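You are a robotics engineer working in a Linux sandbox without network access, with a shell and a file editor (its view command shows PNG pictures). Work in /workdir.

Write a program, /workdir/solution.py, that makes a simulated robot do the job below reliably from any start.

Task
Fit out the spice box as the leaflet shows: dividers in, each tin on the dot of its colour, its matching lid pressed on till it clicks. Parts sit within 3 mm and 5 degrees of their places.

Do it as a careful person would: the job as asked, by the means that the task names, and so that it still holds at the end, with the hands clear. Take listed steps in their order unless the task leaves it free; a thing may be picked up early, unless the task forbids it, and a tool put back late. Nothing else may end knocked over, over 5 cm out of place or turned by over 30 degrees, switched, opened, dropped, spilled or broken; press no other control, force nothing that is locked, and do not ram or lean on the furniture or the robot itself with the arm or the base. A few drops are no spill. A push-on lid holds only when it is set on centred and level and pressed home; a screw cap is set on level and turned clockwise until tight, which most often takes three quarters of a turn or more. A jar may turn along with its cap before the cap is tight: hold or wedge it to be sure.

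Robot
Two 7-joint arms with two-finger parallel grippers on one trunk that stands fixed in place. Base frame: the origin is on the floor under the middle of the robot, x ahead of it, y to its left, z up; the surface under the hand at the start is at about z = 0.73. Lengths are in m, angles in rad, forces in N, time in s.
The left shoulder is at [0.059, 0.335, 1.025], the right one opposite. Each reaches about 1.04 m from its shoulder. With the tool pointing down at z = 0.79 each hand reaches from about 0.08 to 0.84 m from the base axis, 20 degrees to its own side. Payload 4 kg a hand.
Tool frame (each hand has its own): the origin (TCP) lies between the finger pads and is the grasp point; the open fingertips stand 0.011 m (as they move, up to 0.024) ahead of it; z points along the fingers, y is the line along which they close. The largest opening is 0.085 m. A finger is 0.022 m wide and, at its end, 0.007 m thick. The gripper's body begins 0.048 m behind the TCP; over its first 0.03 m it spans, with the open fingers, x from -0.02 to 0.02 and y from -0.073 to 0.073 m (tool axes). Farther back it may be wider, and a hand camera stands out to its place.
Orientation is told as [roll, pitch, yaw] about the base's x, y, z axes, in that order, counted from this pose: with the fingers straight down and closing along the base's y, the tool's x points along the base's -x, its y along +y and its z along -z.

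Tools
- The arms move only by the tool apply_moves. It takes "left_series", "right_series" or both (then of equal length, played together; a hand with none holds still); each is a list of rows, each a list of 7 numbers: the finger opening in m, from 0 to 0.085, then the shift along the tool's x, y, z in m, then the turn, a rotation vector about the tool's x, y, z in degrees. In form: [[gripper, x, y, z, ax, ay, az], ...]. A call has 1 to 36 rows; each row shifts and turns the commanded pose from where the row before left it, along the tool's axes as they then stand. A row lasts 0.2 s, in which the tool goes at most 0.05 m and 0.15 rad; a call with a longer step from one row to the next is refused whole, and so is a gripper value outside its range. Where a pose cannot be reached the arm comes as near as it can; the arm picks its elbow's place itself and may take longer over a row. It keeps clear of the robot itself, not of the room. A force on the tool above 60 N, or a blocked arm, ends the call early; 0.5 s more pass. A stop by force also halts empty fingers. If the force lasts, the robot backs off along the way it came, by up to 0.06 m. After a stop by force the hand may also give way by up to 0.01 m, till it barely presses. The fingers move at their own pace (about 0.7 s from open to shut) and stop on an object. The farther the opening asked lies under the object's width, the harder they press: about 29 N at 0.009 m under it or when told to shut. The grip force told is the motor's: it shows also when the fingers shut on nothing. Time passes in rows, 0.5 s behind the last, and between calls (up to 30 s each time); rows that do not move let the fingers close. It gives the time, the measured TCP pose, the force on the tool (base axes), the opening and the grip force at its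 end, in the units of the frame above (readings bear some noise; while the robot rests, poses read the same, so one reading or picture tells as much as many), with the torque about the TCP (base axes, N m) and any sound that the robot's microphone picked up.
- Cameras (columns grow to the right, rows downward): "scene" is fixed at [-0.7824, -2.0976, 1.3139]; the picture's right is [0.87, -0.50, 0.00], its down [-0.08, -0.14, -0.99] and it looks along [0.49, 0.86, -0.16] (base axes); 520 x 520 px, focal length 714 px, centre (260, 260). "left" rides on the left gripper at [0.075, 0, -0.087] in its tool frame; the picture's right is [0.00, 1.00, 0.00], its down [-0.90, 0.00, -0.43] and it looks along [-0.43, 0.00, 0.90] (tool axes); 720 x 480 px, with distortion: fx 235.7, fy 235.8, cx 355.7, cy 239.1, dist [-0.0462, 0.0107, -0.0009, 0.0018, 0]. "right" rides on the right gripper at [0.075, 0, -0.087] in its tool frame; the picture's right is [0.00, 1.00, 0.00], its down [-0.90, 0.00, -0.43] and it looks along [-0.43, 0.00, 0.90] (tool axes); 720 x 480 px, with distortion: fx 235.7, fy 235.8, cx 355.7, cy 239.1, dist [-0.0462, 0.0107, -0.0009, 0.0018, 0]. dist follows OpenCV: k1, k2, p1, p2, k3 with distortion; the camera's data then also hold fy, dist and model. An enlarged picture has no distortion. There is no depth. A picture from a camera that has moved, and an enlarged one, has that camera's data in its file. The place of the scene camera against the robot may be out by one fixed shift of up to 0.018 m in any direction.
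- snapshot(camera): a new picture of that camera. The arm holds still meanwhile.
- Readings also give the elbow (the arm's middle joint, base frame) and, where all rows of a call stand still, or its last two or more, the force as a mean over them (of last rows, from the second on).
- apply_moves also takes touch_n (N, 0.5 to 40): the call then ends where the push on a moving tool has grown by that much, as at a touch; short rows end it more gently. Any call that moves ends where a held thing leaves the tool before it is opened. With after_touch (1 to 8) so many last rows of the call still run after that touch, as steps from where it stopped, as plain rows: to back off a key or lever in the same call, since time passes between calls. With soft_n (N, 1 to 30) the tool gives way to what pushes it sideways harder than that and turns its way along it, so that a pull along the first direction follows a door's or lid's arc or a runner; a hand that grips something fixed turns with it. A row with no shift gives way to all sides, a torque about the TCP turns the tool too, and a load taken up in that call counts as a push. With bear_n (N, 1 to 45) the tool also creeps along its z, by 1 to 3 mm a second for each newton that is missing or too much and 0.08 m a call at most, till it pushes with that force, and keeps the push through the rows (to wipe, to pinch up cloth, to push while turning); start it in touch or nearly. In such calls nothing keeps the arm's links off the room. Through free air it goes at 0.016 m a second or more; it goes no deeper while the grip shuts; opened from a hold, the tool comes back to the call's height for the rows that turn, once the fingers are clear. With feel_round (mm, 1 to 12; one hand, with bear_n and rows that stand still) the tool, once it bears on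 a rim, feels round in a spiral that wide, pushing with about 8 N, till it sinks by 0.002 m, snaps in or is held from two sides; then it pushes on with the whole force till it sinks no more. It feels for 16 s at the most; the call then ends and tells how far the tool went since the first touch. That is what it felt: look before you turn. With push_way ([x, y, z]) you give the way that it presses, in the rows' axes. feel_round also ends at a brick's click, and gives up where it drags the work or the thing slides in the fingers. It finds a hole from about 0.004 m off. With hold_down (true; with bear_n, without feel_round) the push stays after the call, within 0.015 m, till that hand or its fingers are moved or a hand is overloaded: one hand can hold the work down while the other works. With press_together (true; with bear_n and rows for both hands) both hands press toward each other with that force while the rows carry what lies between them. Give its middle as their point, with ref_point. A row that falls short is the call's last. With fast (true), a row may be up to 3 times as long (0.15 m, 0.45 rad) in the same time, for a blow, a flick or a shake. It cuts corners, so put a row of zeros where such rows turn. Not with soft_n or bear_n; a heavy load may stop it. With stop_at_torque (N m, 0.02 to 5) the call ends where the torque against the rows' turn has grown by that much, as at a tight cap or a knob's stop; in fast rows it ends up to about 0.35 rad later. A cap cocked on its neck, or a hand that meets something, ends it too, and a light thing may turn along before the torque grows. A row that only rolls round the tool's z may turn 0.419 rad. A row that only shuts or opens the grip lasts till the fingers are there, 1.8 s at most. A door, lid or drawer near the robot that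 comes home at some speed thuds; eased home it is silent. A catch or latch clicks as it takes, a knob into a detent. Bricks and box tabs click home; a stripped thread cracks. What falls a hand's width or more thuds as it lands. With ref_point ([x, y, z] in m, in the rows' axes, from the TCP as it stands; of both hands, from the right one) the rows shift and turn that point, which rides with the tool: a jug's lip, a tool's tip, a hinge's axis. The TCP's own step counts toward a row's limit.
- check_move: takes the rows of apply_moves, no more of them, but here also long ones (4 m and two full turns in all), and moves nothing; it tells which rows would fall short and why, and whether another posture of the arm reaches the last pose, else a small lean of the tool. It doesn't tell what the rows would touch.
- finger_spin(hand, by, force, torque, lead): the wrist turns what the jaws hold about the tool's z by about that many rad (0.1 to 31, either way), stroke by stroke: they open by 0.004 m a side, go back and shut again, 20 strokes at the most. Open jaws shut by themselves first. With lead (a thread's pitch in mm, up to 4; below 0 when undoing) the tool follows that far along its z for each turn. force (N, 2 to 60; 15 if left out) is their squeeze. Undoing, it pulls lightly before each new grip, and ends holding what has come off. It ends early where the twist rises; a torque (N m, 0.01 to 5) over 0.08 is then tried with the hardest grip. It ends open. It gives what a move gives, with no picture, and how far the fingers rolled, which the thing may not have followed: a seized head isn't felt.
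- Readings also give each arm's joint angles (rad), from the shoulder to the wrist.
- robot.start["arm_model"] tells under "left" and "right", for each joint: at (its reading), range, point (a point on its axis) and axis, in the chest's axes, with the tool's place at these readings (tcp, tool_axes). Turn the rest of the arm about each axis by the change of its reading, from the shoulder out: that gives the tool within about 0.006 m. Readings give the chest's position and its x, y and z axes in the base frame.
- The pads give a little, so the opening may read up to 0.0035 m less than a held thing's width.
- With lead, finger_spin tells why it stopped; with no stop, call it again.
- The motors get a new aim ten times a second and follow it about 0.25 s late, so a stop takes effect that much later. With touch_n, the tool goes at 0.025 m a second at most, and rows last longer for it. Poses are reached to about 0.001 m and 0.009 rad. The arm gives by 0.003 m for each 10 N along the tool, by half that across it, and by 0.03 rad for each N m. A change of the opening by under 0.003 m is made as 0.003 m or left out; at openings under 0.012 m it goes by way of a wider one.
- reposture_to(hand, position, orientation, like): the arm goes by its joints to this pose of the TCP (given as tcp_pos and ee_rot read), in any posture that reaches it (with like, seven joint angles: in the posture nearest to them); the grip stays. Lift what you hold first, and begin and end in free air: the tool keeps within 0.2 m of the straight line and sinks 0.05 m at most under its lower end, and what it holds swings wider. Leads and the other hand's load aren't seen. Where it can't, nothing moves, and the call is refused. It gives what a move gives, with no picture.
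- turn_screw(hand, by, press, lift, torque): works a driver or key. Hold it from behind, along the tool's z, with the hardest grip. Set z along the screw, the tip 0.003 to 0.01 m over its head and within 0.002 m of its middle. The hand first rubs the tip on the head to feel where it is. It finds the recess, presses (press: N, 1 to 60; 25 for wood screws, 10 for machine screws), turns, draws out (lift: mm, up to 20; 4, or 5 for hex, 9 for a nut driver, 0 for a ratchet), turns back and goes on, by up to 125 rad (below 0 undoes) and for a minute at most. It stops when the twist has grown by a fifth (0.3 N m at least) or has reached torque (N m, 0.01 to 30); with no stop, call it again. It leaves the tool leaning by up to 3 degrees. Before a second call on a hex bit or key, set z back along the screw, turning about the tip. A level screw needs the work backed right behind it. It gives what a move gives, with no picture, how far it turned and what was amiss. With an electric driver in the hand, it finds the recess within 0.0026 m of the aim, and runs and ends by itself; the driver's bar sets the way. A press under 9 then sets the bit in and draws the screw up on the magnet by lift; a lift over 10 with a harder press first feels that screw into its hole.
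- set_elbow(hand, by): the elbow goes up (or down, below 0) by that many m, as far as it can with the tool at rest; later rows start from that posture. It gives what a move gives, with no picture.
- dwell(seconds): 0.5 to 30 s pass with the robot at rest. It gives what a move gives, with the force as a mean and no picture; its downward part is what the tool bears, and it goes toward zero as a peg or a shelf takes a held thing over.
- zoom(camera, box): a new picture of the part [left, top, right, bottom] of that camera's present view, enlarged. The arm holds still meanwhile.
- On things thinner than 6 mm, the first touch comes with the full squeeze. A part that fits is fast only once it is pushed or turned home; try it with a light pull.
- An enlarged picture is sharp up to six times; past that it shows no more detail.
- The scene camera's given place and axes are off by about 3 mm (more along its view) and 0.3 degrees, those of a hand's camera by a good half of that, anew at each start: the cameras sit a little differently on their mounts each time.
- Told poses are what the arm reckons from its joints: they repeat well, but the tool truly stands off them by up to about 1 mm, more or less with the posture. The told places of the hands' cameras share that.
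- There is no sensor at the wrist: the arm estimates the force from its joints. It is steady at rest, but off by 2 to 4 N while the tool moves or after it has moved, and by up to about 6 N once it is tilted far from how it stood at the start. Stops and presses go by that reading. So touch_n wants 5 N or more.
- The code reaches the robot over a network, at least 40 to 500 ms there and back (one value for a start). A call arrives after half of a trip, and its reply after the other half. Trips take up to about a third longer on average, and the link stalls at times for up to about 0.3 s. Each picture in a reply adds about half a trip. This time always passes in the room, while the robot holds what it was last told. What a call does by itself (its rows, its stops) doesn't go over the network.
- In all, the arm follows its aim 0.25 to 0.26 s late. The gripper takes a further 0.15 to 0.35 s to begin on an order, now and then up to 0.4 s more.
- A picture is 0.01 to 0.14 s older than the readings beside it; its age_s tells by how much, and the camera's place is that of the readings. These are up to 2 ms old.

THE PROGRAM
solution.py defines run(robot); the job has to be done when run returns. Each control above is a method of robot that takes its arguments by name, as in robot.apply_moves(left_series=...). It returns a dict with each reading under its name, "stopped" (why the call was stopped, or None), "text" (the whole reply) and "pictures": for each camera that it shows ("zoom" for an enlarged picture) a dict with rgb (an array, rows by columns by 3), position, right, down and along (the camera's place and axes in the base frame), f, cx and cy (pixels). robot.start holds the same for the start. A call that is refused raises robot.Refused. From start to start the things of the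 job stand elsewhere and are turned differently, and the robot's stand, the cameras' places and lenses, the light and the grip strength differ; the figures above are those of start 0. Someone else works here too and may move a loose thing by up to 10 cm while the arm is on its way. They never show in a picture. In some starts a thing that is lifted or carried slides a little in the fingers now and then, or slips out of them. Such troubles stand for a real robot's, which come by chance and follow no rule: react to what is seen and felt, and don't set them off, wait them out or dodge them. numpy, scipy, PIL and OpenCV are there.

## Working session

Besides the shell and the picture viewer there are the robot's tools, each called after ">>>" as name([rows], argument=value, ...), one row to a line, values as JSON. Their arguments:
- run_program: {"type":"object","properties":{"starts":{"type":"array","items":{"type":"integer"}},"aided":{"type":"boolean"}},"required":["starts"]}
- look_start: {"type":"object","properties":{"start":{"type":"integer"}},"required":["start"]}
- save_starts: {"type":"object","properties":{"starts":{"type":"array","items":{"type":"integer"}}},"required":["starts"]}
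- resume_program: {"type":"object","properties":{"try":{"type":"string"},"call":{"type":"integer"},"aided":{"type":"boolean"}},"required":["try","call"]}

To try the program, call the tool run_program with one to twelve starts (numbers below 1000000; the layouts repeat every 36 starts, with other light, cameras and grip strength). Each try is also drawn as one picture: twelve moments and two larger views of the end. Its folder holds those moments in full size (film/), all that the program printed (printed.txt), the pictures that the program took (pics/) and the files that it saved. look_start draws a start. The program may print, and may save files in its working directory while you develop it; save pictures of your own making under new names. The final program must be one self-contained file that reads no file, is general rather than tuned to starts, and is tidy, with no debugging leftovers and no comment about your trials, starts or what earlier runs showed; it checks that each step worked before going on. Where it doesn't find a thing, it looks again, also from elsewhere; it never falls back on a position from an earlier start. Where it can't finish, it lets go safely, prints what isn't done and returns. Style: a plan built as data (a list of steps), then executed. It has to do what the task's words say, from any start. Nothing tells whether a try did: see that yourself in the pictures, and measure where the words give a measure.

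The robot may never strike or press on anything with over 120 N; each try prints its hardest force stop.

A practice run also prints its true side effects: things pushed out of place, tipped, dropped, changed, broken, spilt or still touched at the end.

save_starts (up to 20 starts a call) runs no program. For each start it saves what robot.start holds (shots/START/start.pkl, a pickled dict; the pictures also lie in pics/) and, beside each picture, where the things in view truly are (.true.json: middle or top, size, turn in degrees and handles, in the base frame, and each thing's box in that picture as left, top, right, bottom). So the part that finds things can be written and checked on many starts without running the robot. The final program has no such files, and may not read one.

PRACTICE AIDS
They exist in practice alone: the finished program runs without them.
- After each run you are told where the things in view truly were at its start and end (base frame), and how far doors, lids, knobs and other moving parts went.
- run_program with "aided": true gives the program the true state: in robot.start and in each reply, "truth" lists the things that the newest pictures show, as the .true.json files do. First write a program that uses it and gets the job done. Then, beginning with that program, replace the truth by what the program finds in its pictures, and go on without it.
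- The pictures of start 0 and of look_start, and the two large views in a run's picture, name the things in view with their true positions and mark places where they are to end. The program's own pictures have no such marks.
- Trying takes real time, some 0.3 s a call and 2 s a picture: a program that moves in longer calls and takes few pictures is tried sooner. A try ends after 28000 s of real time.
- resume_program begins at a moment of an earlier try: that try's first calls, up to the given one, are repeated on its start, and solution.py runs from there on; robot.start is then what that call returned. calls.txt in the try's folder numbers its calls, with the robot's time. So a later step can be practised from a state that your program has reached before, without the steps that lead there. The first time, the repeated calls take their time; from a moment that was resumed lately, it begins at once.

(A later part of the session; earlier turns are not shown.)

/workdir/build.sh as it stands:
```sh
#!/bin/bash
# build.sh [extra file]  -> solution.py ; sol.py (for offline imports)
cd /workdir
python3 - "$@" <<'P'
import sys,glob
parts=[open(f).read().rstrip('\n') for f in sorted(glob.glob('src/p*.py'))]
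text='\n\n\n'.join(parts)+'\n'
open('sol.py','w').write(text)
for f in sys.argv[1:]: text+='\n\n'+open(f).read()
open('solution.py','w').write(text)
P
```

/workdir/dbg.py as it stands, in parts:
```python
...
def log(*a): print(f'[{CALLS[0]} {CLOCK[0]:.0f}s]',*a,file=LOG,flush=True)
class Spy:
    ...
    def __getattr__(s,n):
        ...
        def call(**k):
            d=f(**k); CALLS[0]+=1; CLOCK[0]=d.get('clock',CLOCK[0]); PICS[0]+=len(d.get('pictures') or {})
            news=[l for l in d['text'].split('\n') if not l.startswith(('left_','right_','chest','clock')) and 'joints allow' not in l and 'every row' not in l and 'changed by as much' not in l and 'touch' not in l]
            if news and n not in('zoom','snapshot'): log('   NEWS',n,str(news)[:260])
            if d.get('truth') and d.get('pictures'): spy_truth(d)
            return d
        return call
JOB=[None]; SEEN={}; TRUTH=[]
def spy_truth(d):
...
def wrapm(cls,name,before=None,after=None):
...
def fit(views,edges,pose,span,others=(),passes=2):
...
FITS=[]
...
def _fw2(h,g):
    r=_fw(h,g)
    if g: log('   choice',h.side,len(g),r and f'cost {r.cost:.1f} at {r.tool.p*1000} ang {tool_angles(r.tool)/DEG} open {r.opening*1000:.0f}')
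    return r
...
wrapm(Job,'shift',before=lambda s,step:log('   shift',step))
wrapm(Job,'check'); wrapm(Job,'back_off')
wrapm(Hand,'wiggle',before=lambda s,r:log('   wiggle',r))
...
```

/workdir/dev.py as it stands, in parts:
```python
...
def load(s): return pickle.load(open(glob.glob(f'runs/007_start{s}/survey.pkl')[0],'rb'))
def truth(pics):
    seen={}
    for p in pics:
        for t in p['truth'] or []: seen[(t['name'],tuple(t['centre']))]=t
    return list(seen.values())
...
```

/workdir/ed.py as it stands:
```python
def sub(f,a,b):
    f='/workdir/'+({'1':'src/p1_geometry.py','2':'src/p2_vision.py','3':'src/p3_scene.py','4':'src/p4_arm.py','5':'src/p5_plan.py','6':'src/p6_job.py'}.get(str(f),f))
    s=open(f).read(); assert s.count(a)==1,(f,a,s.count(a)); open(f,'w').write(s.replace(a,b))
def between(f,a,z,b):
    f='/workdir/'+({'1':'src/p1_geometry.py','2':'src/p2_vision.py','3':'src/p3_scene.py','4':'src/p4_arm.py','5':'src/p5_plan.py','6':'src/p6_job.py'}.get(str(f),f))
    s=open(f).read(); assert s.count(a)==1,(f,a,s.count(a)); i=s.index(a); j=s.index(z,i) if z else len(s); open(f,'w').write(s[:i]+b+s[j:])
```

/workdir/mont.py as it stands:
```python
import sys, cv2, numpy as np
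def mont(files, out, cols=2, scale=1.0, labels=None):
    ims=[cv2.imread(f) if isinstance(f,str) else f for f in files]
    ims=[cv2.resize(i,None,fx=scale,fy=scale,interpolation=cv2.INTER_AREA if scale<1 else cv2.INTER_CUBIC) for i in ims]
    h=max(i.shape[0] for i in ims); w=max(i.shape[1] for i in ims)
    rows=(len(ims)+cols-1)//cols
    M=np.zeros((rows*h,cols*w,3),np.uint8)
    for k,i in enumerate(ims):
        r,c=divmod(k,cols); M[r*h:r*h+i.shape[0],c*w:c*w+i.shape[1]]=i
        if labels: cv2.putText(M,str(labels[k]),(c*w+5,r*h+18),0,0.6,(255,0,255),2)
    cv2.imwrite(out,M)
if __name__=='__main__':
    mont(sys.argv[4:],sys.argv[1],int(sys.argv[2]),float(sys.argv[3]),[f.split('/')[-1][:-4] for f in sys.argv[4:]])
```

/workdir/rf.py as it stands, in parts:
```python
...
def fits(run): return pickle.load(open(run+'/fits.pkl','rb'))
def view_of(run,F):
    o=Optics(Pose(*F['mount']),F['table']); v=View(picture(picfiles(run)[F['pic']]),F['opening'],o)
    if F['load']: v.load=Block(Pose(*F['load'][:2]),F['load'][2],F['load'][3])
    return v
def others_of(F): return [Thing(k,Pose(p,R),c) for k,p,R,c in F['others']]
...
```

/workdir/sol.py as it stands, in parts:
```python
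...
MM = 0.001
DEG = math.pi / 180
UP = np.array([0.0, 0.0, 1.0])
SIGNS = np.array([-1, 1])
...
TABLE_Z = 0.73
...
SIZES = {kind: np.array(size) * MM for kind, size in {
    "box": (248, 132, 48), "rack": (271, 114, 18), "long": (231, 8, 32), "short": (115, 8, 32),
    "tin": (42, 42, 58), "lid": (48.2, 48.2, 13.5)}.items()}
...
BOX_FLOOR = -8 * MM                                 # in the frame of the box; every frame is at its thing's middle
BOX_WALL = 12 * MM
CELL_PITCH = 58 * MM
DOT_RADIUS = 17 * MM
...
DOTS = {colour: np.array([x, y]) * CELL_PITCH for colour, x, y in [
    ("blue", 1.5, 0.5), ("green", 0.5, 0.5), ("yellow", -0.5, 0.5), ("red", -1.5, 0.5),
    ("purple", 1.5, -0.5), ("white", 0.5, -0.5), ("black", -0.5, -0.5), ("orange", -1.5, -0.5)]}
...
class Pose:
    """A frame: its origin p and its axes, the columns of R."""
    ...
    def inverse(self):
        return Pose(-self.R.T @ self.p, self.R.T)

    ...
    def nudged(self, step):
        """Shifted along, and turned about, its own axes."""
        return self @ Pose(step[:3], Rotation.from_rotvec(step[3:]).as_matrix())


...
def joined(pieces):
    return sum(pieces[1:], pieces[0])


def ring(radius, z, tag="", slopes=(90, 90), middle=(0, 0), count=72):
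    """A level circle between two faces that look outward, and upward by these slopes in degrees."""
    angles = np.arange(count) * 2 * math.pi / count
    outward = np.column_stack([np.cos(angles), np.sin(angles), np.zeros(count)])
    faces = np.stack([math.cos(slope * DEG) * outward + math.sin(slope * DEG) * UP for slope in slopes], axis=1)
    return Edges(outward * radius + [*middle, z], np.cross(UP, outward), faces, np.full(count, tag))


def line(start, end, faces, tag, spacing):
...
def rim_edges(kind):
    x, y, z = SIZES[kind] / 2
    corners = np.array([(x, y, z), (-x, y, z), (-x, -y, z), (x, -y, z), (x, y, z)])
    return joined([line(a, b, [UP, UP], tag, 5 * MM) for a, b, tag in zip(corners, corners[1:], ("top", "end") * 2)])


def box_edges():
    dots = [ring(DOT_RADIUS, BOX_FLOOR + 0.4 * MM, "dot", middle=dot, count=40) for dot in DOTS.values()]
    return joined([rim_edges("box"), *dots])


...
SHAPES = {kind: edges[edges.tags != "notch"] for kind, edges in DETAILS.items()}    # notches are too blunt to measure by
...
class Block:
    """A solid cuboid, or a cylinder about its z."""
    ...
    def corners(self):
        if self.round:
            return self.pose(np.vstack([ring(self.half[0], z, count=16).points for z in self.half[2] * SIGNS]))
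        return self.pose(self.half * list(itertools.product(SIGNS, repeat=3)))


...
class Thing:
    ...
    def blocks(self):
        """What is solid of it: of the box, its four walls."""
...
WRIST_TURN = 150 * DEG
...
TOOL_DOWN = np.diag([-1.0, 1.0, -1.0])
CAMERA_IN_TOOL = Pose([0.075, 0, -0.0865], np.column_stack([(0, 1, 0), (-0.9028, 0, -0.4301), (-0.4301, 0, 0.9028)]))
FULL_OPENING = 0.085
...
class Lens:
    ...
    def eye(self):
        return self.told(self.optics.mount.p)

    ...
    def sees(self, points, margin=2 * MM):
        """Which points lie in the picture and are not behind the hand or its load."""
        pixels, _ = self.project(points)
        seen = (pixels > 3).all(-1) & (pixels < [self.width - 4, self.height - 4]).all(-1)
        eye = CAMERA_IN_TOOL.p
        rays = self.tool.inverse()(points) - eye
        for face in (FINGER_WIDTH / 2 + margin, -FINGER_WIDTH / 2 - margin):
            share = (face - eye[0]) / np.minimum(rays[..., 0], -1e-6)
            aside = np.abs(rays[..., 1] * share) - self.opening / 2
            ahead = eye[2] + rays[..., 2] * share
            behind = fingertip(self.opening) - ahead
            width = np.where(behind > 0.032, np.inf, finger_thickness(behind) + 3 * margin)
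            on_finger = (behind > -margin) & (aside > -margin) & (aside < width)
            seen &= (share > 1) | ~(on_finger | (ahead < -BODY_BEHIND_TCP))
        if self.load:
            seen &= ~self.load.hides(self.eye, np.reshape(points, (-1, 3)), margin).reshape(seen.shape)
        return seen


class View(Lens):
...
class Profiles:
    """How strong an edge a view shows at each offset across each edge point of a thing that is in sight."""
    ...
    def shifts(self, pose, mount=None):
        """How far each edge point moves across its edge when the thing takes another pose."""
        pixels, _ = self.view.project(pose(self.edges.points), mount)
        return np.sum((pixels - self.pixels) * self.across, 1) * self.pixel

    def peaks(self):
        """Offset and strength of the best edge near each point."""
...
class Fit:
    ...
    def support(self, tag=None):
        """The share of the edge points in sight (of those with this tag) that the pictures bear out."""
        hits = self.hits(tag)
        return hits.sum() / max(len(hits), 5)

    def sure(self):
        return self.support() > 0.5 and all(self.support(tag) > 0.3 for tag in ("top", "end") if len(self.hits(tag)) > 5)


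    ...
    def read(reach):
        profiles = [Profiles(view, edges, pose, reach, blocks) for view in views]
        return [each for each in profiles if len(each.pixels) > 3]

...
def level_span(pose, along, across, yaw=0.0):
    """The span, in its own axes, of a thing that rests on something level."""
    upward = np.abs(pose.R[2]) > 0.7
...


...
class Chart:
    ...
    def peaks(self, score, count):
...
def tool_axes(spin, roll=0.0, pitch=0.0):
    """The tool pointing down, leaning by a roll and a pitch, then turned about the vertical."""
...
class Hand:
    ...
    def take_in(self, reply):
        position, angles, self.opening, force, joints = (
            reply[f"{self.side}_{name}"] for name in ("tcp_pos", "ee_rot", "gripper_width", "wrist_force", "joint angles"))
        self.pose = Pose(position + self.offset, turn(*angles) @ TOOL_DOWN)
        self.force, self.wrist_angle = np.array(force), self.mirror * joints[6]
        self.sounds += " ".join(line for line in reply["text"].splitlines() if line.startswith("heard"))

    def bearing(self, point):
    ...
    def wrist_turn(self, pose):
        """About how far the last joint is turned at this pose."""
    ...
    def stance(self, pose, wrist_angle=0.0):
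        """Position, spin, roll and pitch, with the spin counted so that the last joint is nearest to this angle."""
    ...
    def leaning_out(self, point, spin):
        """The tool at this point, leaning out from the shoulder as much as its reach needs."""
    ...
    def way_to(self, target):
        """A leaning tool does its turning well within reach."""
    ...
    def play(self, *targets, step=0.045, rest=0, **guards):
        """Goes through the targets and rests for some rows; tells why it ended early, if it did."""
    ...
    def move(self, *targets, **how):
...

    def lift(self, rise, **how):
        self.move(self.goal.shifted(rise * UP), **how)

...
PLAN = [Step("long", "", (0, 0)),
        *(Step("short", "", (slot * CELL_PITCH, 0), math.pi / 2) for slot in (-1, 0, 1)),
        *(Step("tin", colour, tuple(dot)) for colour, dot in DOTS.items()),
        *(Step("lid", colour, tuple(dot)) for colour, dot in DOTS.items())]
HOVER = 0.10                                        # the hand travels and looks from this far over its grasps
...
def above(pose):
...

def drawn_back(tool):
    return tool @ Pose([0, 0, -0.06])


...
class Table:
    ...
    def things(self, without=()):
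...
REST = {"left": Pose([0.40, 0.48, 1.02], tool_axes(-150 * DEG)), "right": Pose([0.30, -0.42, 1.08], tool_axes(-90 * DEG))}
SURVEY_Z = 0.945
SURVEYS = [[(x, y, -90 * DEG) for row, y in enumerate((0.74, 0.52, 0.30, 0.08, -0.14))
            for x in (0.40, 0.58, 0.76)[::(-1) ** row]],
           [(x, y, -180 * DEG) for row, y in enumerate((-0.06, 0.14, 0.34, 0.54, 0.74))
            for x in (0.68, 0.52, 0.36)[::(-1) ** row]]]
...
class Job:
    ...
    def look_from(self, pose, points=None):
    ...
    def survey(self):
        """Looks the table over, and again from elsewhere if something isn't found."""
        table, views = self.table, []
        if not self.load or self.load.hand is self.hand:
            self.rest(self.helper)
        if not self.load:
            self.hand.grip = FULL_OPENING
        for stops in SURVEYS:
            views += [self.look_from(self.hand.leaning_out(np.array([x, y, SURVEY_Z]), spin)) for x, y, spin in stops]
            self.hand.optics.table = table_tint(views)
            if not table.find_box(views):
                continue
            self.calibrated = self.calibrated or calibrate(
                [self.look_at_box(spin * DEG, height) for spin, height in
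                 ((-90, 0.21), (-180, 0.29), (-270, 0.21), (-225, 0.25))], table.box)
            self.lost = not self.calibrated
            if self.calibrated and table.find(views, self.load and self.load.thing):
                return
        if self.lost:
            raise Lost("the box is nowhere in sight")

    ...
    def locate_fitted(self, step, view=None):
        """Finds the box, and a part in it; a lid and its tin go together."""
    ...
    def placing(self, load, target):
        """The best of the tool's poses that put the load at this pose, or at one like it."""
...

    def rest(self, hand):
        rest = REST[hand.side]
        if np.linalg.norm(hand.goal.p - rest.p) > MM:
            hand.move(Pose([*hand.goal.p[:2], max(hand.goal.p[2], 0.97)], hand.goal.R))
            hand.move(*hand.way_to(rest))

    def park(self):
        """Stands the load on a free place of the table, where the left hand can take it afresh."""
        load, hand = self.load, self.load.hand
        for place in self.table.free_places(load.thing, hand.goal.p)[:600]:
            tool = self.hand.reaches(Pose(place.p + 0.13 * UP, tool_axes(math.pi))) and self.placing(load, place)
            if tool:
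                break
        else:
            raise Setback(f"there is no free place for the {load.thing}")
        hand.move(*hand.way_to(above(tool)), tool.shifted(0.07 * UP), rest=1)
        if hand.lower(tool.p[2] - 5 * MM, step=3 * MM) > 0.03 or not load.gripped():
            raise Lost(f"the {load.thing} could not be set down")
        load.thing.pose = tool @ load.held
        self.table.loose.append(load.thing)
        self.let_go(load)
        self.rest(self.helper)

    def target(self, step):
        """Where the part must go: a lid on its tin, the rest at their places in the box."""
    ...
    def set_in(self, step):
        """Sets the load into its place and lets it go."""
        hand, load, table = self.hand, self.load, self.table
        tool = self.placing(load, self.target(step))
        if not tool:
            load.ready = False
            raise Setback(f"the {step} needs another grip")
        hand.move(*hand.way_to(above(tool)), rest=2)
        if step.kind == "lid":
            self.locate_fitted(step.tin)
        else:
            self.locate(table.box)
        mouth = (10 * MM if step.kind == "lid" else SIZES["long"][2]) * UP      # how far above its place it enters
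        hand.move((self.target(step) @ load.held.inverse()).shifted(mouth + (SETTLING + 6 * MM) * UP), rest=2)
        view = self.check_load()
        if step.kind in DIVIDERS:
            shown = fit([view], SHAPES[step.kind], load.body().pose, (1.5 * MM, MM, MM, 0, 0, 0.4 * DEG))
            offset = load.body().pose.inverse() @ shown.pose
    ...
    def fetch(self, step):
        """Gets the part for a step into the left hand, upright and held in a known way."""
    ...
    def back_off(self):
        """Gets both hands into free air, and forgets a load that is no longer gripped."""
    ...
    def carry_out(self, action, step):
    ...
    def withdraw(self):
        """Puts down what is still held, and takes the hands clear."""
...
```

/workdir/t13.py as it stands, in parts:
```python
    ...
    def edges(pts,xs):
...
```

View /workdir/view/a.png

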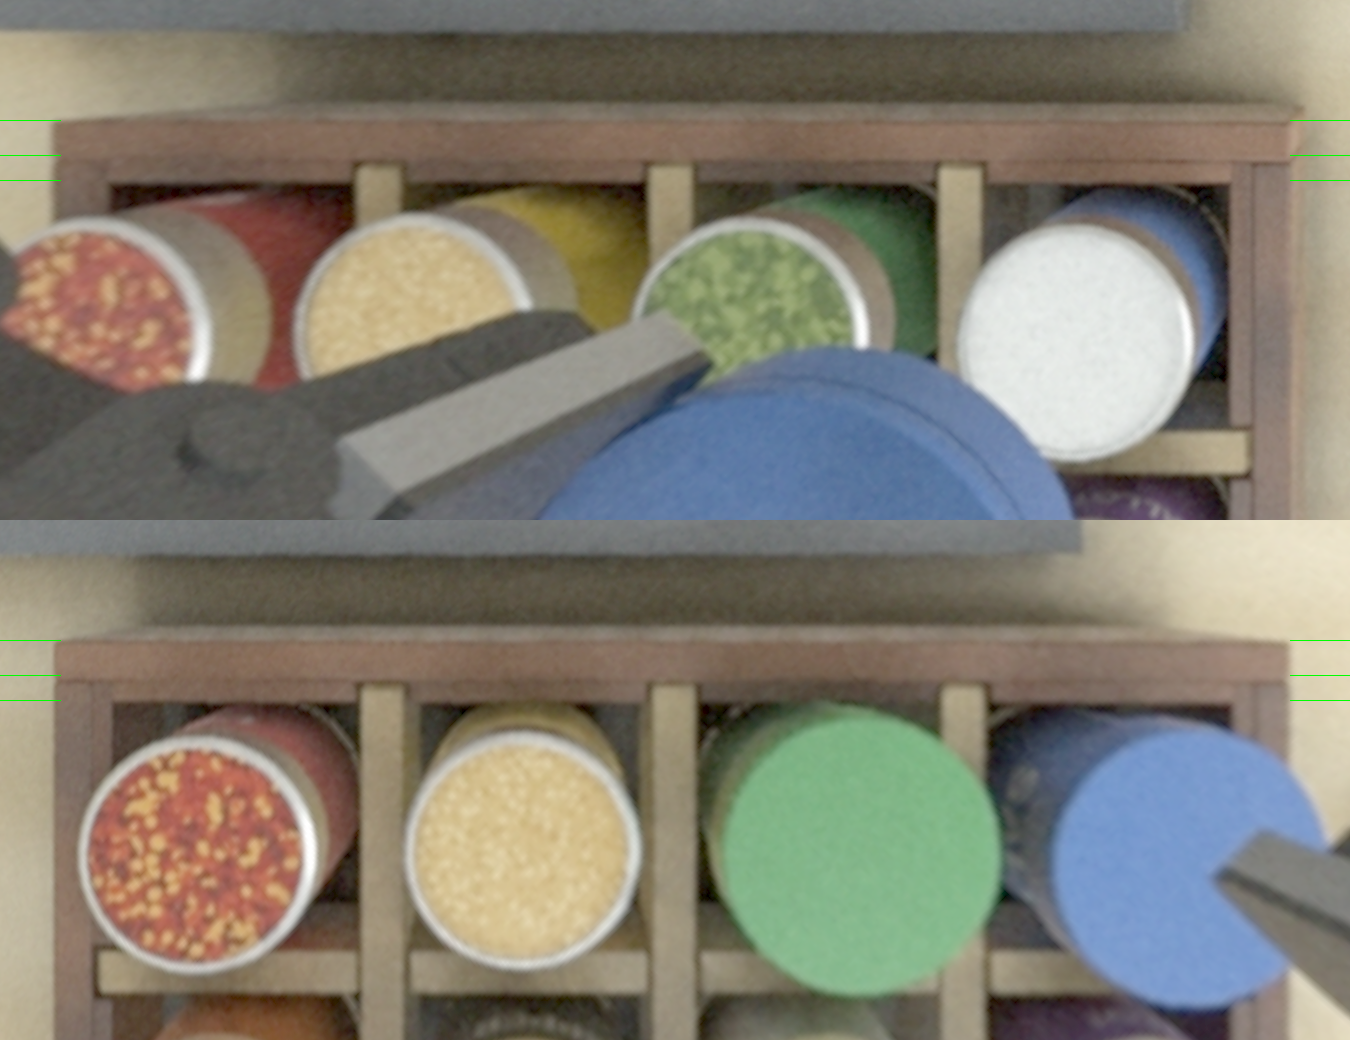

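```bash
cd /workdir && cat > t22.py <<'E'
from rf import *
def lining(ix,iy,z=24*MM):
    P=[]
    for s in SIGNS:
        for c in (-1.5,-.5,.5,1.5): P.append(line((c*CELL_PITCH-23*MM,s*iy,z),(c*CELL_PITCH+23*MM,s*iy,z),[UP,UP],'y',5*MM))
        for c in (-.5,.5): P.append(line((s*ix,c*CELL_PITCH-23*MM,z),(s*ix,c*CELL_PITCH+23*MM,z),[UP,UP],'x',5*MM))
    return joined(P)
for run in ['runs/024_start5','runs/024_start11','runs/024_start0','runs/024_start7']:
  FF=[f for f in fits(run) if f['kind']=='box' and f['who']=='locate'][:8:2]
  for F in FF:
    v=view_of(run,F); box=Pose(*F['out']); out=[]
    bl=[b for t in others_of(F) for b in t.blocks()]
    for E,tags in ((lining(112*MM,54*MM),'xy'),(SHAPES['box'],('end','top'))):
      pr=Profiles(v,E,box,1.4*MM,bl); o,s=pr.peaks()
      for ax,tag in enumerate(tags):
        rate=pr.shifts(box.nudged(np.eye(6)[ax]*MM))/MM
        for sg in SIGNS:
            m=(pr.edges.tags==tag)&(np.sign(pr.edges.points[:,ax])==sg)&(s>.3)
            out.append(f'{np.median(o[m]/rate[m])*sg*1000:5.2f}/{np.median(s[m]):.2f}' if m.sum()>3 else '    -     ')
      out.append('|')
    print(run[-7:],F['pic'],*out)
E
python3 t22.py
```

```text
_start5 24 -0.56/0.68     -       0.36/0.82  0.10/0.47 |  0.10/0.65     -       0.00/0.77  0.12/0.87 |
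_start5 26 -0.64/0.71  0.61/0.88  0.44/0.80 -0.10/0.58 |  0.20/0.65  0.16/0.81  0.07/0.77  0.10/0.88 |
_start5 31  0.26/0.64     -       0.46/0.87  0.00/0.68 |  0.11/0.77     -          -      -0.01/0.82 |
_start5 36 -0.06/0.69  0.38/0.86  0.15/0.86 -0.07/0.74 | -0.12/0.76 -0.17/0.81 -0.27/0.80 -0.05/0.83 |
start11 24     -       0.26/0.79  0.43/0.82  0.20/0.49 |     -       0.06/0.80  0.01/0.84 -0.06/0.68 |
start11 26  0.45/0.70  0.17/0.78  0.43/0.81  0.05/0.58 |  0.42/0.83  0.10/0.79 -0.03/0.83 -0.16/0.71 |
start11 31  0.31/0.68     -       0.39/0.89 -0.05/0.69 |  0.05/0.78     -          -      -0.16/0.71 |
start11 36  0.10/0.72  0.43/0.87  0.27/0.87 -0.04/0.76 | -0.08/0.75 -0.13/0.83 -0.22/0.83 -0.14/0.74 |
_start0 24     -       0.07/0.63  0.33/0.82 -0.15/0.50 |     -       0.09/0.65 -0.18/0.80 -0.07/0.72 |
_start0 26  0.49/0.90 -0.08/0.66  0.38/0.82 -0.19/0.59 | -0.17/0.84  0.06/0.65 -0.12/0.81 -0.00/0.69 |
_start0 31  0.64/0.88     -       0.21/0.78  0.03/0.61 |  0.17/0.82     -      -0.02/0.78     -      |
_start0 36  0.64/0.89  0.20/0.71  0.14/0.84 -0.07/0.72 |  0.12/0.82  0.04/0.76 -0.01/0.77 -0.05/0.79 |
_start7 24     -       0.08/0.67  0.39/0.83  0.84/0.50 |     -       0.02/0.81 -0.24/0.80 -0.03/0.67 |
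_start7 26  0.15/0.85 -0.13/0.71  0.41/0.81 -0.04/0.44 | -0.13/0.86  0.03/0.82 -0.19/0.81 -0.01/0.68 |
_start7 31  0.43/0.84     -       0.53/0.85 -0.30/0.77 |  0.05/0.83     -          -      -0.04/0.65 |
_start7 36  0.41/0.85  0.25/0.81  0.06/0.87 -0.35/0.56 | -0.03/0.83 -0.16/0.85 -0.37/0.77 -0.13/0.75 |
```

```bash
cd /workdir && python3 - <<'E'
from ed import *
between(1,'def box_edges():','def tin_edges','''def box_edges():
    """The outside of the rim, its inside between the slots, and the dots."""
    x, y, z = SIZES["box"] / 2 - [BOX_WALL, BOX_WALL, 0]
    pieces = [rim_edges("box")]
    for dot in DOTS.values():
        pieces.append(ring(DOT_RADIUS, BOX_FLOOR + 0.4 * MM, "dot", middle=dot, count=40))
        (left, right), (front, back) = np.add.outer(dot, 24 * MM * SIGNS)
        side, end = np.sign(dot[1]) * y, np.sign(dot[0]) * x
        pieces.append(line((left, side, z), (right, side, z), [UP, UP], "top", 5 * MM))
        if abs(dot[0]) > CELL_PITCH:
            pieces.append(line((end, front, z), (end, back, z), [UP, UP], "end", 5 * MM))
    return joined(pieces)


''')
E
./build.sh dbg.py; cat > t23.py <<'E'
from rf import *
for run in sys.argv[1:]:
  FF=[f for f in fits(run) if f['kind']=='box' and f['who']=='locate']
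  ref=Pose(*FF[2]['out']); D=[]; S=[]
  rng=np.random.default_rng(0)
  for F in FF:
    v=view_of(run,F)
    oth=others_of(F)
    r=fit([v],SHAPES['box'],ref.nudged(np.r_[rng.uniform(-3,3,2)*MM,0,0,0,rng.uniform(-.5,.5)*DEG]),level_span(ref,8*MM,8*MM,8/248),oth,3)
    e=ref.inverse()@r.pose; D.append([*e.p[:2]*1000,e.yaw/DEG]); S.append(r.support())
    if np.abs(D[-1]-np.median(D,0)).max()>.8 or not r.sure(): print(F['pic'],np.array(D[-1]),S[-1])
  print(run,len(D),'std',np.std(D,0),'sup',np.min(S),np.mean(S))
E
python3 t23.py runs/024_start5 runs/024_start11
```

```text
132 [ 0.77 -0.21  0.04] 0.9341896367946506
runs/024_start5 59 std [0.29 0.23 0.04] sup 0.9047619047619048 0.958267131748473
runs/024_start11 53 std [0.22 0.31 0.03] sup 0.9260700389105059 0.9723273480301171
```

```bash
cd /workdir && grep -H -B3 "left the tool" runs/0{1,2}*/log.txt | grep -E "NEWS|grip |==" | cut -c1-200 | head -50; sed -n '/hand_over/,$p' runs/024_start18/log.txt | cut -c1-260 | grep -v cand | head -30
```

```text
runs/013_start0/log.txt-[299 405s]    grip 30 -> 41.1
runs/013_start0/log.txt:[302 408s]    NEWS apply_moves ['stopped in row 2 (left hand): the held thing left the tool; the commanded pose is now the measured one']
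runs/020_start3/log.txt:[68 109s]    NEWS apply_moves ['stopped in row 2 (left hand): the held thing left the tool; the commanded pose is now the measured one']
runs/024_start0/log.txt:[251 349s]    NEWS apply_moves ['heard: thud', 'stopped in row 6 (left hand): the held thing left the tool; the commanded pose is now the measured one']
runs/024_start18/log.txt-[67 111s]    grip 20 -> 32.0
runs/024_start18/log.txt:[69 114s]    NEWS apply_moves ['stopped in row 2 (left hand): the held thing left the tool; the commanded pose is now the measured one']
runs/024_start18/log.txt-[414 589s]    grip 30 -> 42.1
runs/024_start18/log.txt:[417 592s]    NEWS apply_moves ['stopped in row 2 (left hand): the held thing left the tool; the commanded pose is now the measured one']
runs/024_start3/log.txt-[49 87s]    grip -4 -> 8.1
runs/024_start3/log.txt:[52 90s]    NEWS apply_moves ['stopped in row 2 (left hand): the held thing left the tool; the commanded pose is now the measured one']
runs/024_start5/log.txt:[385 552s]    NEWS apply_moves ['stopped in row 5 (left hand): the held thing left the tool; the commanded pose is now the measured one']
[111 189s]    hand_over long divider
[118 210s]    grip 0 -> 8.2
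[119 211s]    grip 48 -> 48.0
[122 225s]    park long divider
[123 225s]    choice right 2 cost 0.8 at [460.    -7.17 769.47] ang [-90.   0.   0.] open 16
[125 236s]    lower to 764 left=4.1 went=71.2 drift=[-0.1  0.2] F=[0.3 1.  3.7] w=8.2/0.0
[126 237s]    grip 16 -> 16.0
[131 244s]    choice left 24 cost 0.4 at [460.   -49.   769.47] ang [90.  0.  0.] open 24
[133 249s]    fit locate long pic43 d=[-0.37 -0.75  0.  ] r=[ 0.    0.   -0.17] sup=1.00 top=1.00 end=1.00 n=100
[135 251s]    settle n=2 err=0.89 dz=6.1
[136 254s]    lower to 769 left=-0.7 went=61.8 drift=[0.  0.4] F=[ 0.4 -2.   2.4] w=24.2/24.0
[137 254s]    fit locate long pic44 d=[ 0.57 -0.07  0.  ] r=[ 0.    0.   -0.03] sup=0.95 top=0.94 end=1.00 n=72
[138 256s]    grip -4 -> 8.2
[139 256s]       TRUE held long divider off(tool) [-1.2  -0.65 -0.  ] tilt 0/0.0 yaw 90.0/-90.0
[139 256s]    fit take long pic45 d=[ 0.05 -0.11  0.37] r=[-0.   -0.07 -0.  ] sup=1.00 top=1.00 end=1.00 n=36
[142 258s]    choice left 2 cost 1.6 at [613.45 377.55 784.99] ang [90.41  0.    0.23] open 16
[144 262s]       TRUE held long divider off(tool) [-1.8   0.5  -0.15] tilt 0/0.3 yaw 91.0/-89.6
[144 262s]    fit locate box pic46 d=[ 0.92 -0.91  0.  ] r=[ 0.   0.  -0.1] sup=1.00 top=1.00 end=1.00 n=255
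[146 263s]       TRUE held long divider off(tool) [-0.78  0.37  0.2 ] tilt 0/0.3 yaw 91.0/-89.6
[146 263s]    marks 39 0.82 pic 47
[146 263s]    fit set_in long pic47 d=[ 0.15 -0.01 -0.23] r=[-0.   -0.   -0.02] sup=1.00 top=1.00 end=1.00 n=36
[146 263s]    fit locate box pic47 d=[0.43 0.37 0.  ] r=[ 0.  0. -0.] sup=1.00 top=1.00 end=1.00 n=232
[154 271s]    settle n=8 err=0.54 dz=1.8
[155 272s]    lower to 815 left=-0.2 went=3.5 drift=[-0.6 -0.8] F=[-1.7 -1.6  1.2] w=8.2/0.0
[155 272s]    wiggle 0.0015
[163 282s]    lower to 781 left=4.1 went=27.6 drift=[-0.2  0.6] F=[-0.8 -2.9  2.9] w=8.2/0.0
[164 284s]    grip 16 -> 16.0
[167 286s]    fit locate box pic48 d=[-0.13 -0.23  0.  ] r=[0.   0.   0.01] sup=1.00 top=1.00 end=1.00 n=306
[167 286s]    fit locate long pic48 d=[-0.93  0.16  0.  ] r=[ 0.    0.   -0.05] sup=1.00 top=1.00 end=1.00 n=100
[167 286s]    MISPLACED long divider 0.94 [-0.93  0.16  0.  ]
```

```bash
cd /workdir && ls runs/024_start18; head -c 1500 runs/024_start18/calls.txt; python3 - <<'E'
import pickle,numpy as np
np.set_printoptions(precision=3,suppress=True,linewidth=200)
s=pickle.load(open('shots/0/start.pkl','rb'))
print(s.keys())
m=s['arm_model']
for side in ('left',):
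    print({k:(type(v)) for k,v in m[side].items()} if isinstance(m[side],dict) else m[side])
    print(m[side])
E
```

```text
calls.txt
film
film.png
fits.pkl
log.txt
pics
printed.txt
solution.py
truth.pkl
1 0.1 s snapshot
2 0.1 s snapshot
3 0.9 s apply_moves
4 4.5 s apply_moves
5 8.4 s apply_moves
6 8.5 s snapshot
7 10.4 s apply_moves
8 10.4 s snapshot
9 12.4 s apply_moves
10 12.5 s snapshot
11 14.5 s apply_moves
12 14.6 s snapshot
13 16.6 s apply_moves
14 16.6 s snapshot
15 18.5 s apply_moves
16 18.5 s snapshot
17 20.5 s apply_moves
18 20.6 s snapshot
19 22.4 s apply_moves
20 22.4 s snapshot
21 24.4 s apply_moves
22 24.5 s snapshot
23 26.5 s apply_moves
24 26.6 s snapshot
25 28.6 s apply_moves
26 28.6 s snapshot
27 30.4 s apply_moves
28 30.5 s snapshot
29 32.5 s apply_moves
30 32.6 s snapshot
31 34.4 s apply_moves
32 34.4 s snapshot
33 36.5 s apply_moves
34 36.5 s snapshot
35 43.0 s apply_moves
36 43.0 s zoom
37 47.0 s apply_moves
38 47.1 s zoom
39 51.1 s apply_moves
40 51.1 s zoom
41 53.8 s apply_moves
42 53.8 s zoom
43 77.5 s check_move
44 79.6 s apply_moves
45 79.7 s zoom
46 80.7 s apply_moves
47 81.7 s apply_moves
48 84.8 s apply_moves
49 84.9 s zoom
50 86.7 s apply_moves
51 86.8 s zoom
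52 88.2 s apply_moves
53 89.2 s apply_moves
54 89.2 s check_move
55 91.4 s apply_moves
56 97.0 s apply_moves
57 98.4 s apply_moves
58 99.7 s apply_moves
59 100.9 s apply_moves
60 101.0 s check_move
61 104.4 s apply_moves
62 104.4 s zoom
63 105.4 s apply_moves
64 106.4 s apply_moves
65 109.5 s apply_moves
66 109.6 s zoom
67 111.4 s apply_moves
68 112.8 s apply_moves
69 113.8 s apply_moves
70 115.2 s apply_moves
71 115.9 s apply_moves
72 117.1 s apply_moves
73 123.8 s apply_moves
74 123.9 s dict_keys(['stopped', 'text', 'clock', 'left_tcp_pos', 'left_ee_rot', 'left_wrist_force', 'left_wrist_torque', 'left_gripper_width', 'left_grasp_force', 'left_joint angles', 'left_elbow', 'right_tcp_pos', 'right_ee_rot', 'right_wrist_force', 'right_wrist_torque', 'right_gripper_width', 'right_grasp_force', 'right_joint angles', 'right_elbow', 'chest position', 'chest axes', 'pictures', 'arm_model'])
{'at': <class 'list'>, 'range': <class 'list'>, 'point': <class 'list'>, 'axis': <class 'list'>, 'slides': <class 'list'>, 'tcp': <class 'list'>, 'tool_axes': <class 'list'>}
{'at': [-0.15533, 0.27943, 0.47002, 1.48824, -0.12723, 1.40377, -2.51153], 'range': [[-3.05433, 3.05433], [-2.19911, 2.19911], [-3.05433, 3.05433], [0.03491, 2.53073], [-3.05433, 3.05433], [-2.04204, 2.04204], [-3.05433, 3.05433]], 'point': [[0.06, 0.33, -0.1284], [0.0592, 0.3353, 0.0], [0.1155, 0.3506, 0.2022], [0.1765, 0.3544, 0.4036], [0.3461, 0.4704, 0.3683], [0.4305, 0.5319, 0.3507], [0.4307, 0.5318, 0.1832]], 'axis': [[0.0, 0.0, -1.0], [-0.1548, 0.988, 0.0], [0.2725, 0.0427, 0.9612], [-0.5681, 0.8134, 0.1249], [0.7964, 0.5816, -0.1659], [-0.5898, 0.8075, -0.0001], [0.0004, 0.0002, -1.0]], 'slides': [False, False, False, False, False, False, False], 'tcp': [0.4308, 0.5318, 0.0412], 'tool_axes': [[-1.0, -0.0007, -0.0004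], [-0.0007, 1.0, 0.0002], [0.0004, 0.0002, -1.0]]}
```

```bash
cd /workdir && grep -E "NEWS|SETBACK|survey|hand_over|park|choice" runs/024_start18/log.txt | cut -c1-330 | head -48 | cut -c1-250 | awk 'NR<8 || NR>14' | tail -32; grep -E "SETBACK" runs/024_start18/log.txt | cut -c1-120 | uniq -f2 | head
```

```text
[204 328s]    NEWS check_move ['left hand would fall short: row 5, 6 (row 5: joint 7 at its end (1 is at the shoulder); short by 0.068 m and 0.0 rad; another posture of the arm reaches the last pose)']
[205 328s]    choice left 24 cost 16.1 at [760.75 607.82 769.13] ang [ 49.82  -0.   -12.  ] open 24
[215 345s]    choice left 1 cost 10.5 at [595.05 404.28 786.06] ang [-179.6    -0.    -12.03] open 16
[241 377s]    NEWS check_move ['left hand would fall short: row 5, 6, 7, 8 (row 5: joint 7 at its end (1 is at the shoulder); short by 0.007 m and 0.07 rad; another posture of the arm reaches the last pose)']
[242 377s]    choice left 24 cost 40.4 at [746.02 734.45 767.32] ang [ 85.88  -3.   -30.  ] open 24
[252 392s]    choice left 1 cost 17.2 at [601.44 346.63 783.97] ang [-179.56   -0.    -30.19] open 16
[256 400s] SETBACK Setback the short divider has slid in the fingers
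[259 404s]    park short divider
[260 404s]    choice left 2 cost 1.0 at [455.56 390.72 767.97] ang [112.5   -0.   -30.19] open 16
[266 418s]    choice left 24 cost 1.1 at [451.58 400.33 769.47] ang [112.5   0.    0. ] open 24
[277 430s]    choice left 1 cost 0.4 at [590.89 346.88 786.02] ang [-179.51   -0.     -0.23] open 16
[303 457s]    choice left 63 cost 0.0 at [654.16 606.87 790.43] ang [-150.    0.    0.] open 58
[313 468s]    choice left 20 cost 0.9 at [641.59 317.89 805.96] ang [-164.66    0.     -0.29] open 50
[325 483s]    choice left 63 cost 0.0 at [563.28 584.65 790.43] ang [-150.    0.    0.] open 58
[335 494s]    NEWS check_move ['left hand would fall short: row 2, 3 (row 2: joint 6, 7 at its end (1 is at the shoulder); short by 0.014 m and 0.017 rad; another posture of the arm reaches the last pose)']
[336 494s]    NEWS check_move ['left hand would fall short: row 2, 3 (row 2: joint 7 at its end (1 is at the shoulder); short by 0.066 m and 0.157 rad; another posture of the arm reaches the last pose)']
[337 494s]    choice left 17 cost 0.8 at [641.73 375.94 806.87] ang [135.39  -0.     0.  ] open 50
[348 509s]    choice left 57 cost 6.0 at [649.83 702.71 790.36] ang [-150.    0.    6.] open 58
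[359 524s]    choice left 17 cost 3.2 at [640.04 433.22 806.24] ang [-134.58   -0.      5.96] open 50
[371 538s]    choice left 53 cost 0.2 at [642.21 434.69 806.43] ang [-134.54    0.      0.  ] open 58
[385 554s]    choice left 63 cost 0.0 at [482.95 587.05 790.43] ang [-150.    0.    0.] open 58
[396 566s]    choice left 16 cost 0.2 at [640.09 491.79 807.02] ang [-134.51    0.     -0.11] open 50
[407 580s]    choice left 66 cost 0.0 at [412.75 655.17 790.43] ang [-135.    0.    0.] open 58
[417 592s]    NEWS apply_moves ['stopped in row 2 (left hand): the held thing left the tool; the commanded pose is now the measured one']
[417 592s] SETBACK Setback stopped in row 2 (left hand): the held thing left the tool; the commanded pose is now the measured one
[420 595s] survey from pic 102
[423 599s]    NEWS apply_moves ['left hand out of reach, approached as far as the arm can: row 1 (row 1: joint 6, 7 at its end (1 is at the shoulder); short by 0.014 m and 0.0 rad)']
[423 599s] SETBACK Setback a pose was out of reach
[423 599s] survey from pic 103
[426 601s]    NEWS apply_moves ['left hand out of reach, approached as far as the arm can: row 1 (row 1: joint 6, 7 at its end (1 is at the shoulder); short by 0.017 m and 0.0 rad)']
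[426 601s] SETBACK Setback a pose was out of reach
[426 601s] survey from pic 104
[69 114s] SETBACK Setback stopped in row 2 (left hand): the held thing left the tool; the commanded pose is now the meas
[256 400s] SETBACK Setback the short divider has slid in the fingers
[417 592s] SETBACK Setback stopped in row 2 (left hand): the held thing left the tool; the commanded pose is now the mea
[423 599s] SETBACK Setback a pose was out of reach
```

```bash
cd /workdir && python3 - <<'E'
from ed import *
sub(4,'''        self.force, self.wrist_angle = np.array(force), self.mirror * joints[6]
''','''        self.force, self.wrist_angle = np.array(force), self.mirror * joints[6]
        self.twisted = abs(joints[2]) > 0.6
''')
sub(4,'''    def lift(self, rise, **how):''','''    def unwind(self, pose):
        """Goes to a pose in free air by the joints, and ends in the plain posture with the elbow up."""
        plain = [-self.mirror * self.bearing(pose.p), 0.2, 0, 1.6, 0, 1.35, self.mirror * self.wrist_turn(pose)]
        angles = Rotation.from_matrix(pose.R @ TOOL_DOWN).as_euler("xyz")
        try:
            self.take_in(self.robot.reposture_to(hand=self.side, position=pose.p.tolist(), orientation=angles.tolist(),
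                                                 like=plain))
            self.goal = self.pose
        except self.robot.Refused:
            self.move(*self.way_to(pose))

    def lift(self, rise, **how):''')
between(6,'    def rest(self, hand):','    def park(self)','''    def rest(self, hand):
        rest = REST[hand.side]
        if np.linalg.norm(hand.pose.p - rest.p) > 0.02 or hand.twisted:
            hand.play(Pose([*hand.goal.p[:2], max(hand.goal.p[2], 0.97)], hand.goal.R))
            hand.unwind(rest)

''')
sub(6,'''        hand.move(*hand.way_to(above(tool)), rest=2)
        if step.kind == "lid":
            self.locate_fitted(step.tin)''','''        hand.move(*hand.way_to(viewpoint(tool)), rest=2)
        if step.kind == "lid":
            self.locate_fitted(step.tin)''')
sub(5,'''def drawn_back(tool):''','''def viewpoint(tool):
    """From here the camera sees past the hand and its load to where the tool is going."""
    return tool @ Pose([0, 0, HOVER / tool.R[2, 2]])


def drawn_back(tool):''')
sub(6,'''        if not self.load:
            self.hand.grip = FULL_OPENING
''','''        if not self.load:
            self.hand.grip = FULL_OPENING
        if self.hand.twisted:
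            self.rest(self.hand)
''')
sub(6,'''            if self.load:
                self.park()
''','''            if self.load:
                self.park()
            if self.hand.twisted:
                self.rest(self.hand)
''')
s=open('dbg.py').read()
s=s.replace("CLOCK[0]=d.get('clock',CLOCK[0]);","CLOCK[0]=d.get('clock',CLOCK[0]); LAST.update({k:d[k] for k in d if 'joint' in k});")
s=s.replace("JOB=[None];","LAST={}; JOB=[None];")
s=s.replace("open {r.opening*1000:.0f}')","open {r.opening*1000:.0f}',np.array(LAST[h.side+'_joint angles']))")
s=s.replace("wrapm(Job,'check');","wrapm(Hand,'unwind',before=lambda s,p:np.array(LAST[s.side+'_joint angles']),after=lambda s,r,st,p:log('   unwind',s.side,st,'->',np.array(LAST[s.side+'_joint angles'])))\nwrapm(Job,'check');")
open('dbg.py','w').write(s)
E
python3 - <<'E'
import pickle
T=pickle.load(open('/workdir/runs/024_start0/truth.pkl','rb'))
for n,t in T[::-1]:
    c=[x for x in t if x['tilt']>20]
    if c: print(n,c[0]); break
T=pickle.load(open('/workdir/runs/024_start3/truth.pkl','rb'))
for n,t in T[::-1]:
    c=[x for x in t if x['tilt']>5]
    if c: print(n,c[0]); break
E
```

```text
322 {'name': 'blue tin', 'centre': [0.577, 0.556, 0.751], 'size': [0.042, 0.042, 0.058], 'yaw': 29.0, 'tilt': 90, 'foot_top_z': [0.729, 0.773]}
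293 {'name': 'long divider', 'centre': [0.668, 0.281, 0.752], 'size': [0.231, 0.008, 0.032], 'yaw': -87.0, 'tilt': 90, 'foot_top_z': [0.748, 0.756]}
```

```bash
cd /workdir && cat > x5.py <<'E'
# experiment: drop parts on purpose and photograph how they land
def run(robot):
    JOB[0]=job=Job(Spy(robot)); hand,table=job.hand,job.table
    seed=int(abs(robot.start['left_tcp_pos'][0])*1e4+abs(robot.start['right_tcp_pos'][1])*1e5); rng=np.random.default_rng(seed)
    CASES=[]
    def state(): return dict(things=[(t.kind,t.pose.p,t.pose.R,t.colour) for t in table.things()],mount=(hand.optics.mount.p,hand.optics.mount.R),table=hand.optics.table)
    def drop(step,lo):
        job.fetch(step); load=job.load; thing=load.thing
        tool=job.placing(load,job.target(step)) or hand.goal
        f=rng.uniform(lo,1.15); a,b=hand.stance(hand.goal,hand.wrist_angle),hand.stance(above(tool))
        def at(f,lean):
            s=a+(b-a)*f; return Pose(s[:3],tool_axes(s[3],s[4]+lean[0],s[5]+lean[1]))
        lean=rng.normal(0,9*DEG,2)
        hand.move(at(max(f-.35,0),lean),rest=1)
        rows=hand.rows([at(f+.1,lean)],.03)
        for r in rows: r[0]=min(load.width+.012,.085)
        while len(rows)<5: rows.append([rows[0][0],0,0,0,0,0,0])
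        hand.take_in(job.hand.robot.apply_moves(left_series=rows)); hand.goal=hand.pose; job.load=None; hand.grip=FULL_OPENING
        spot=np.r_[at(f,lean).p[:2],TABLE_Z+.025]; pics=[]
        hand.lift(.03)
        for spin in (-90,-180,-270,-0):
            R=tool_axes(spin*DEG); eye=spot+R[:,0]*.1+UP*.25
            pose=hand.leaning_out(eye-R@CAMERA_IN_TOOL.p,spin*DEG)
            if abs(hand.wrist_turn(pose))>WRIST_TURN: continue
            try: job.look_from(pose,Block(Pose(spot),np.array([.13,.13,.03]),True).corners()); pics.append(PICS[0]-1)
            except Setback: pass
        CASES.append(dict(kind=thing.kind,colour=thing.colour,spot=spot,pics=pics,**state())); log('DROPPED',thing,f,spot)
    try:
        job.survey()
        mode=seed%3
        fitn=(0,7,14)[mode]; log('MODE',mode)
        for step in PLAN[:fitn]: job.carry_out(job.fit_part,step)
        todo={0:PLAN[:7]+PLAN[-4:],1:PLAN[7:12]+PLAN[-4:],2:PLAN[14:]}[mode]
        for step in todo:
            if step.kind=='lid' and step.tin not in table.fitted: job.target=lambda s:table.box.pose@s.home
            try: drop(step,0.4 if mode else 0)
            except Setback as e:
                log('skip',step,e); job.back_off()
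                if job.load: job.withdraw()
        job.rest(hand); first=PICS[0]
        for x,y,spin in SURVEYS[0]+SURVEYS[1]: job.look_from(hand.leaning_out(np.array([x,y,SURVEY_Z]),spin))
        CASES.append(dict(kind='survey',pics=list(range(first,PICS[0])),**state()))
    finally: pickle.dump(CASES,open('cases.pkl','wb')); pickle.dump(FITS,open('fits.pkl','wb')); pickle.dump(TRUTH,open('truth.pkl','wb'))
E
./build.sh dbg.py x5.py; python3 - <<'E'
import pickle,glob
for f in sorted(glob.glob('/workdir/shots/*/start.pkl'),key=lambda f:int(f.split('/')[-2])):
    s=pickle.load(open(f,'rb')); seed=int(abs(s['left_tcp_pos'][0])*1e4+abs(s['right_tcp_pos'][1])*1e5); print(f.split('/')[-2],seed%3,end='; ')
E
```

```text
0 1; 1 2; 2 2; 3 0; 4 1; 5 0; 6 1; 7 2; 8 1; 9 1; 10 1; 11 2; 12 2; 13 1; 14 1; 15 2; 16 1; 17 1; 18 1; 19 2; 20 1; 21 2; 22 2; 23 0; 24 1; 25 0; 26 1; 27 0; 28 0; 29 2; 30 2; 31 1; 32 0; 33 0; 34 0; 35 0; 
```

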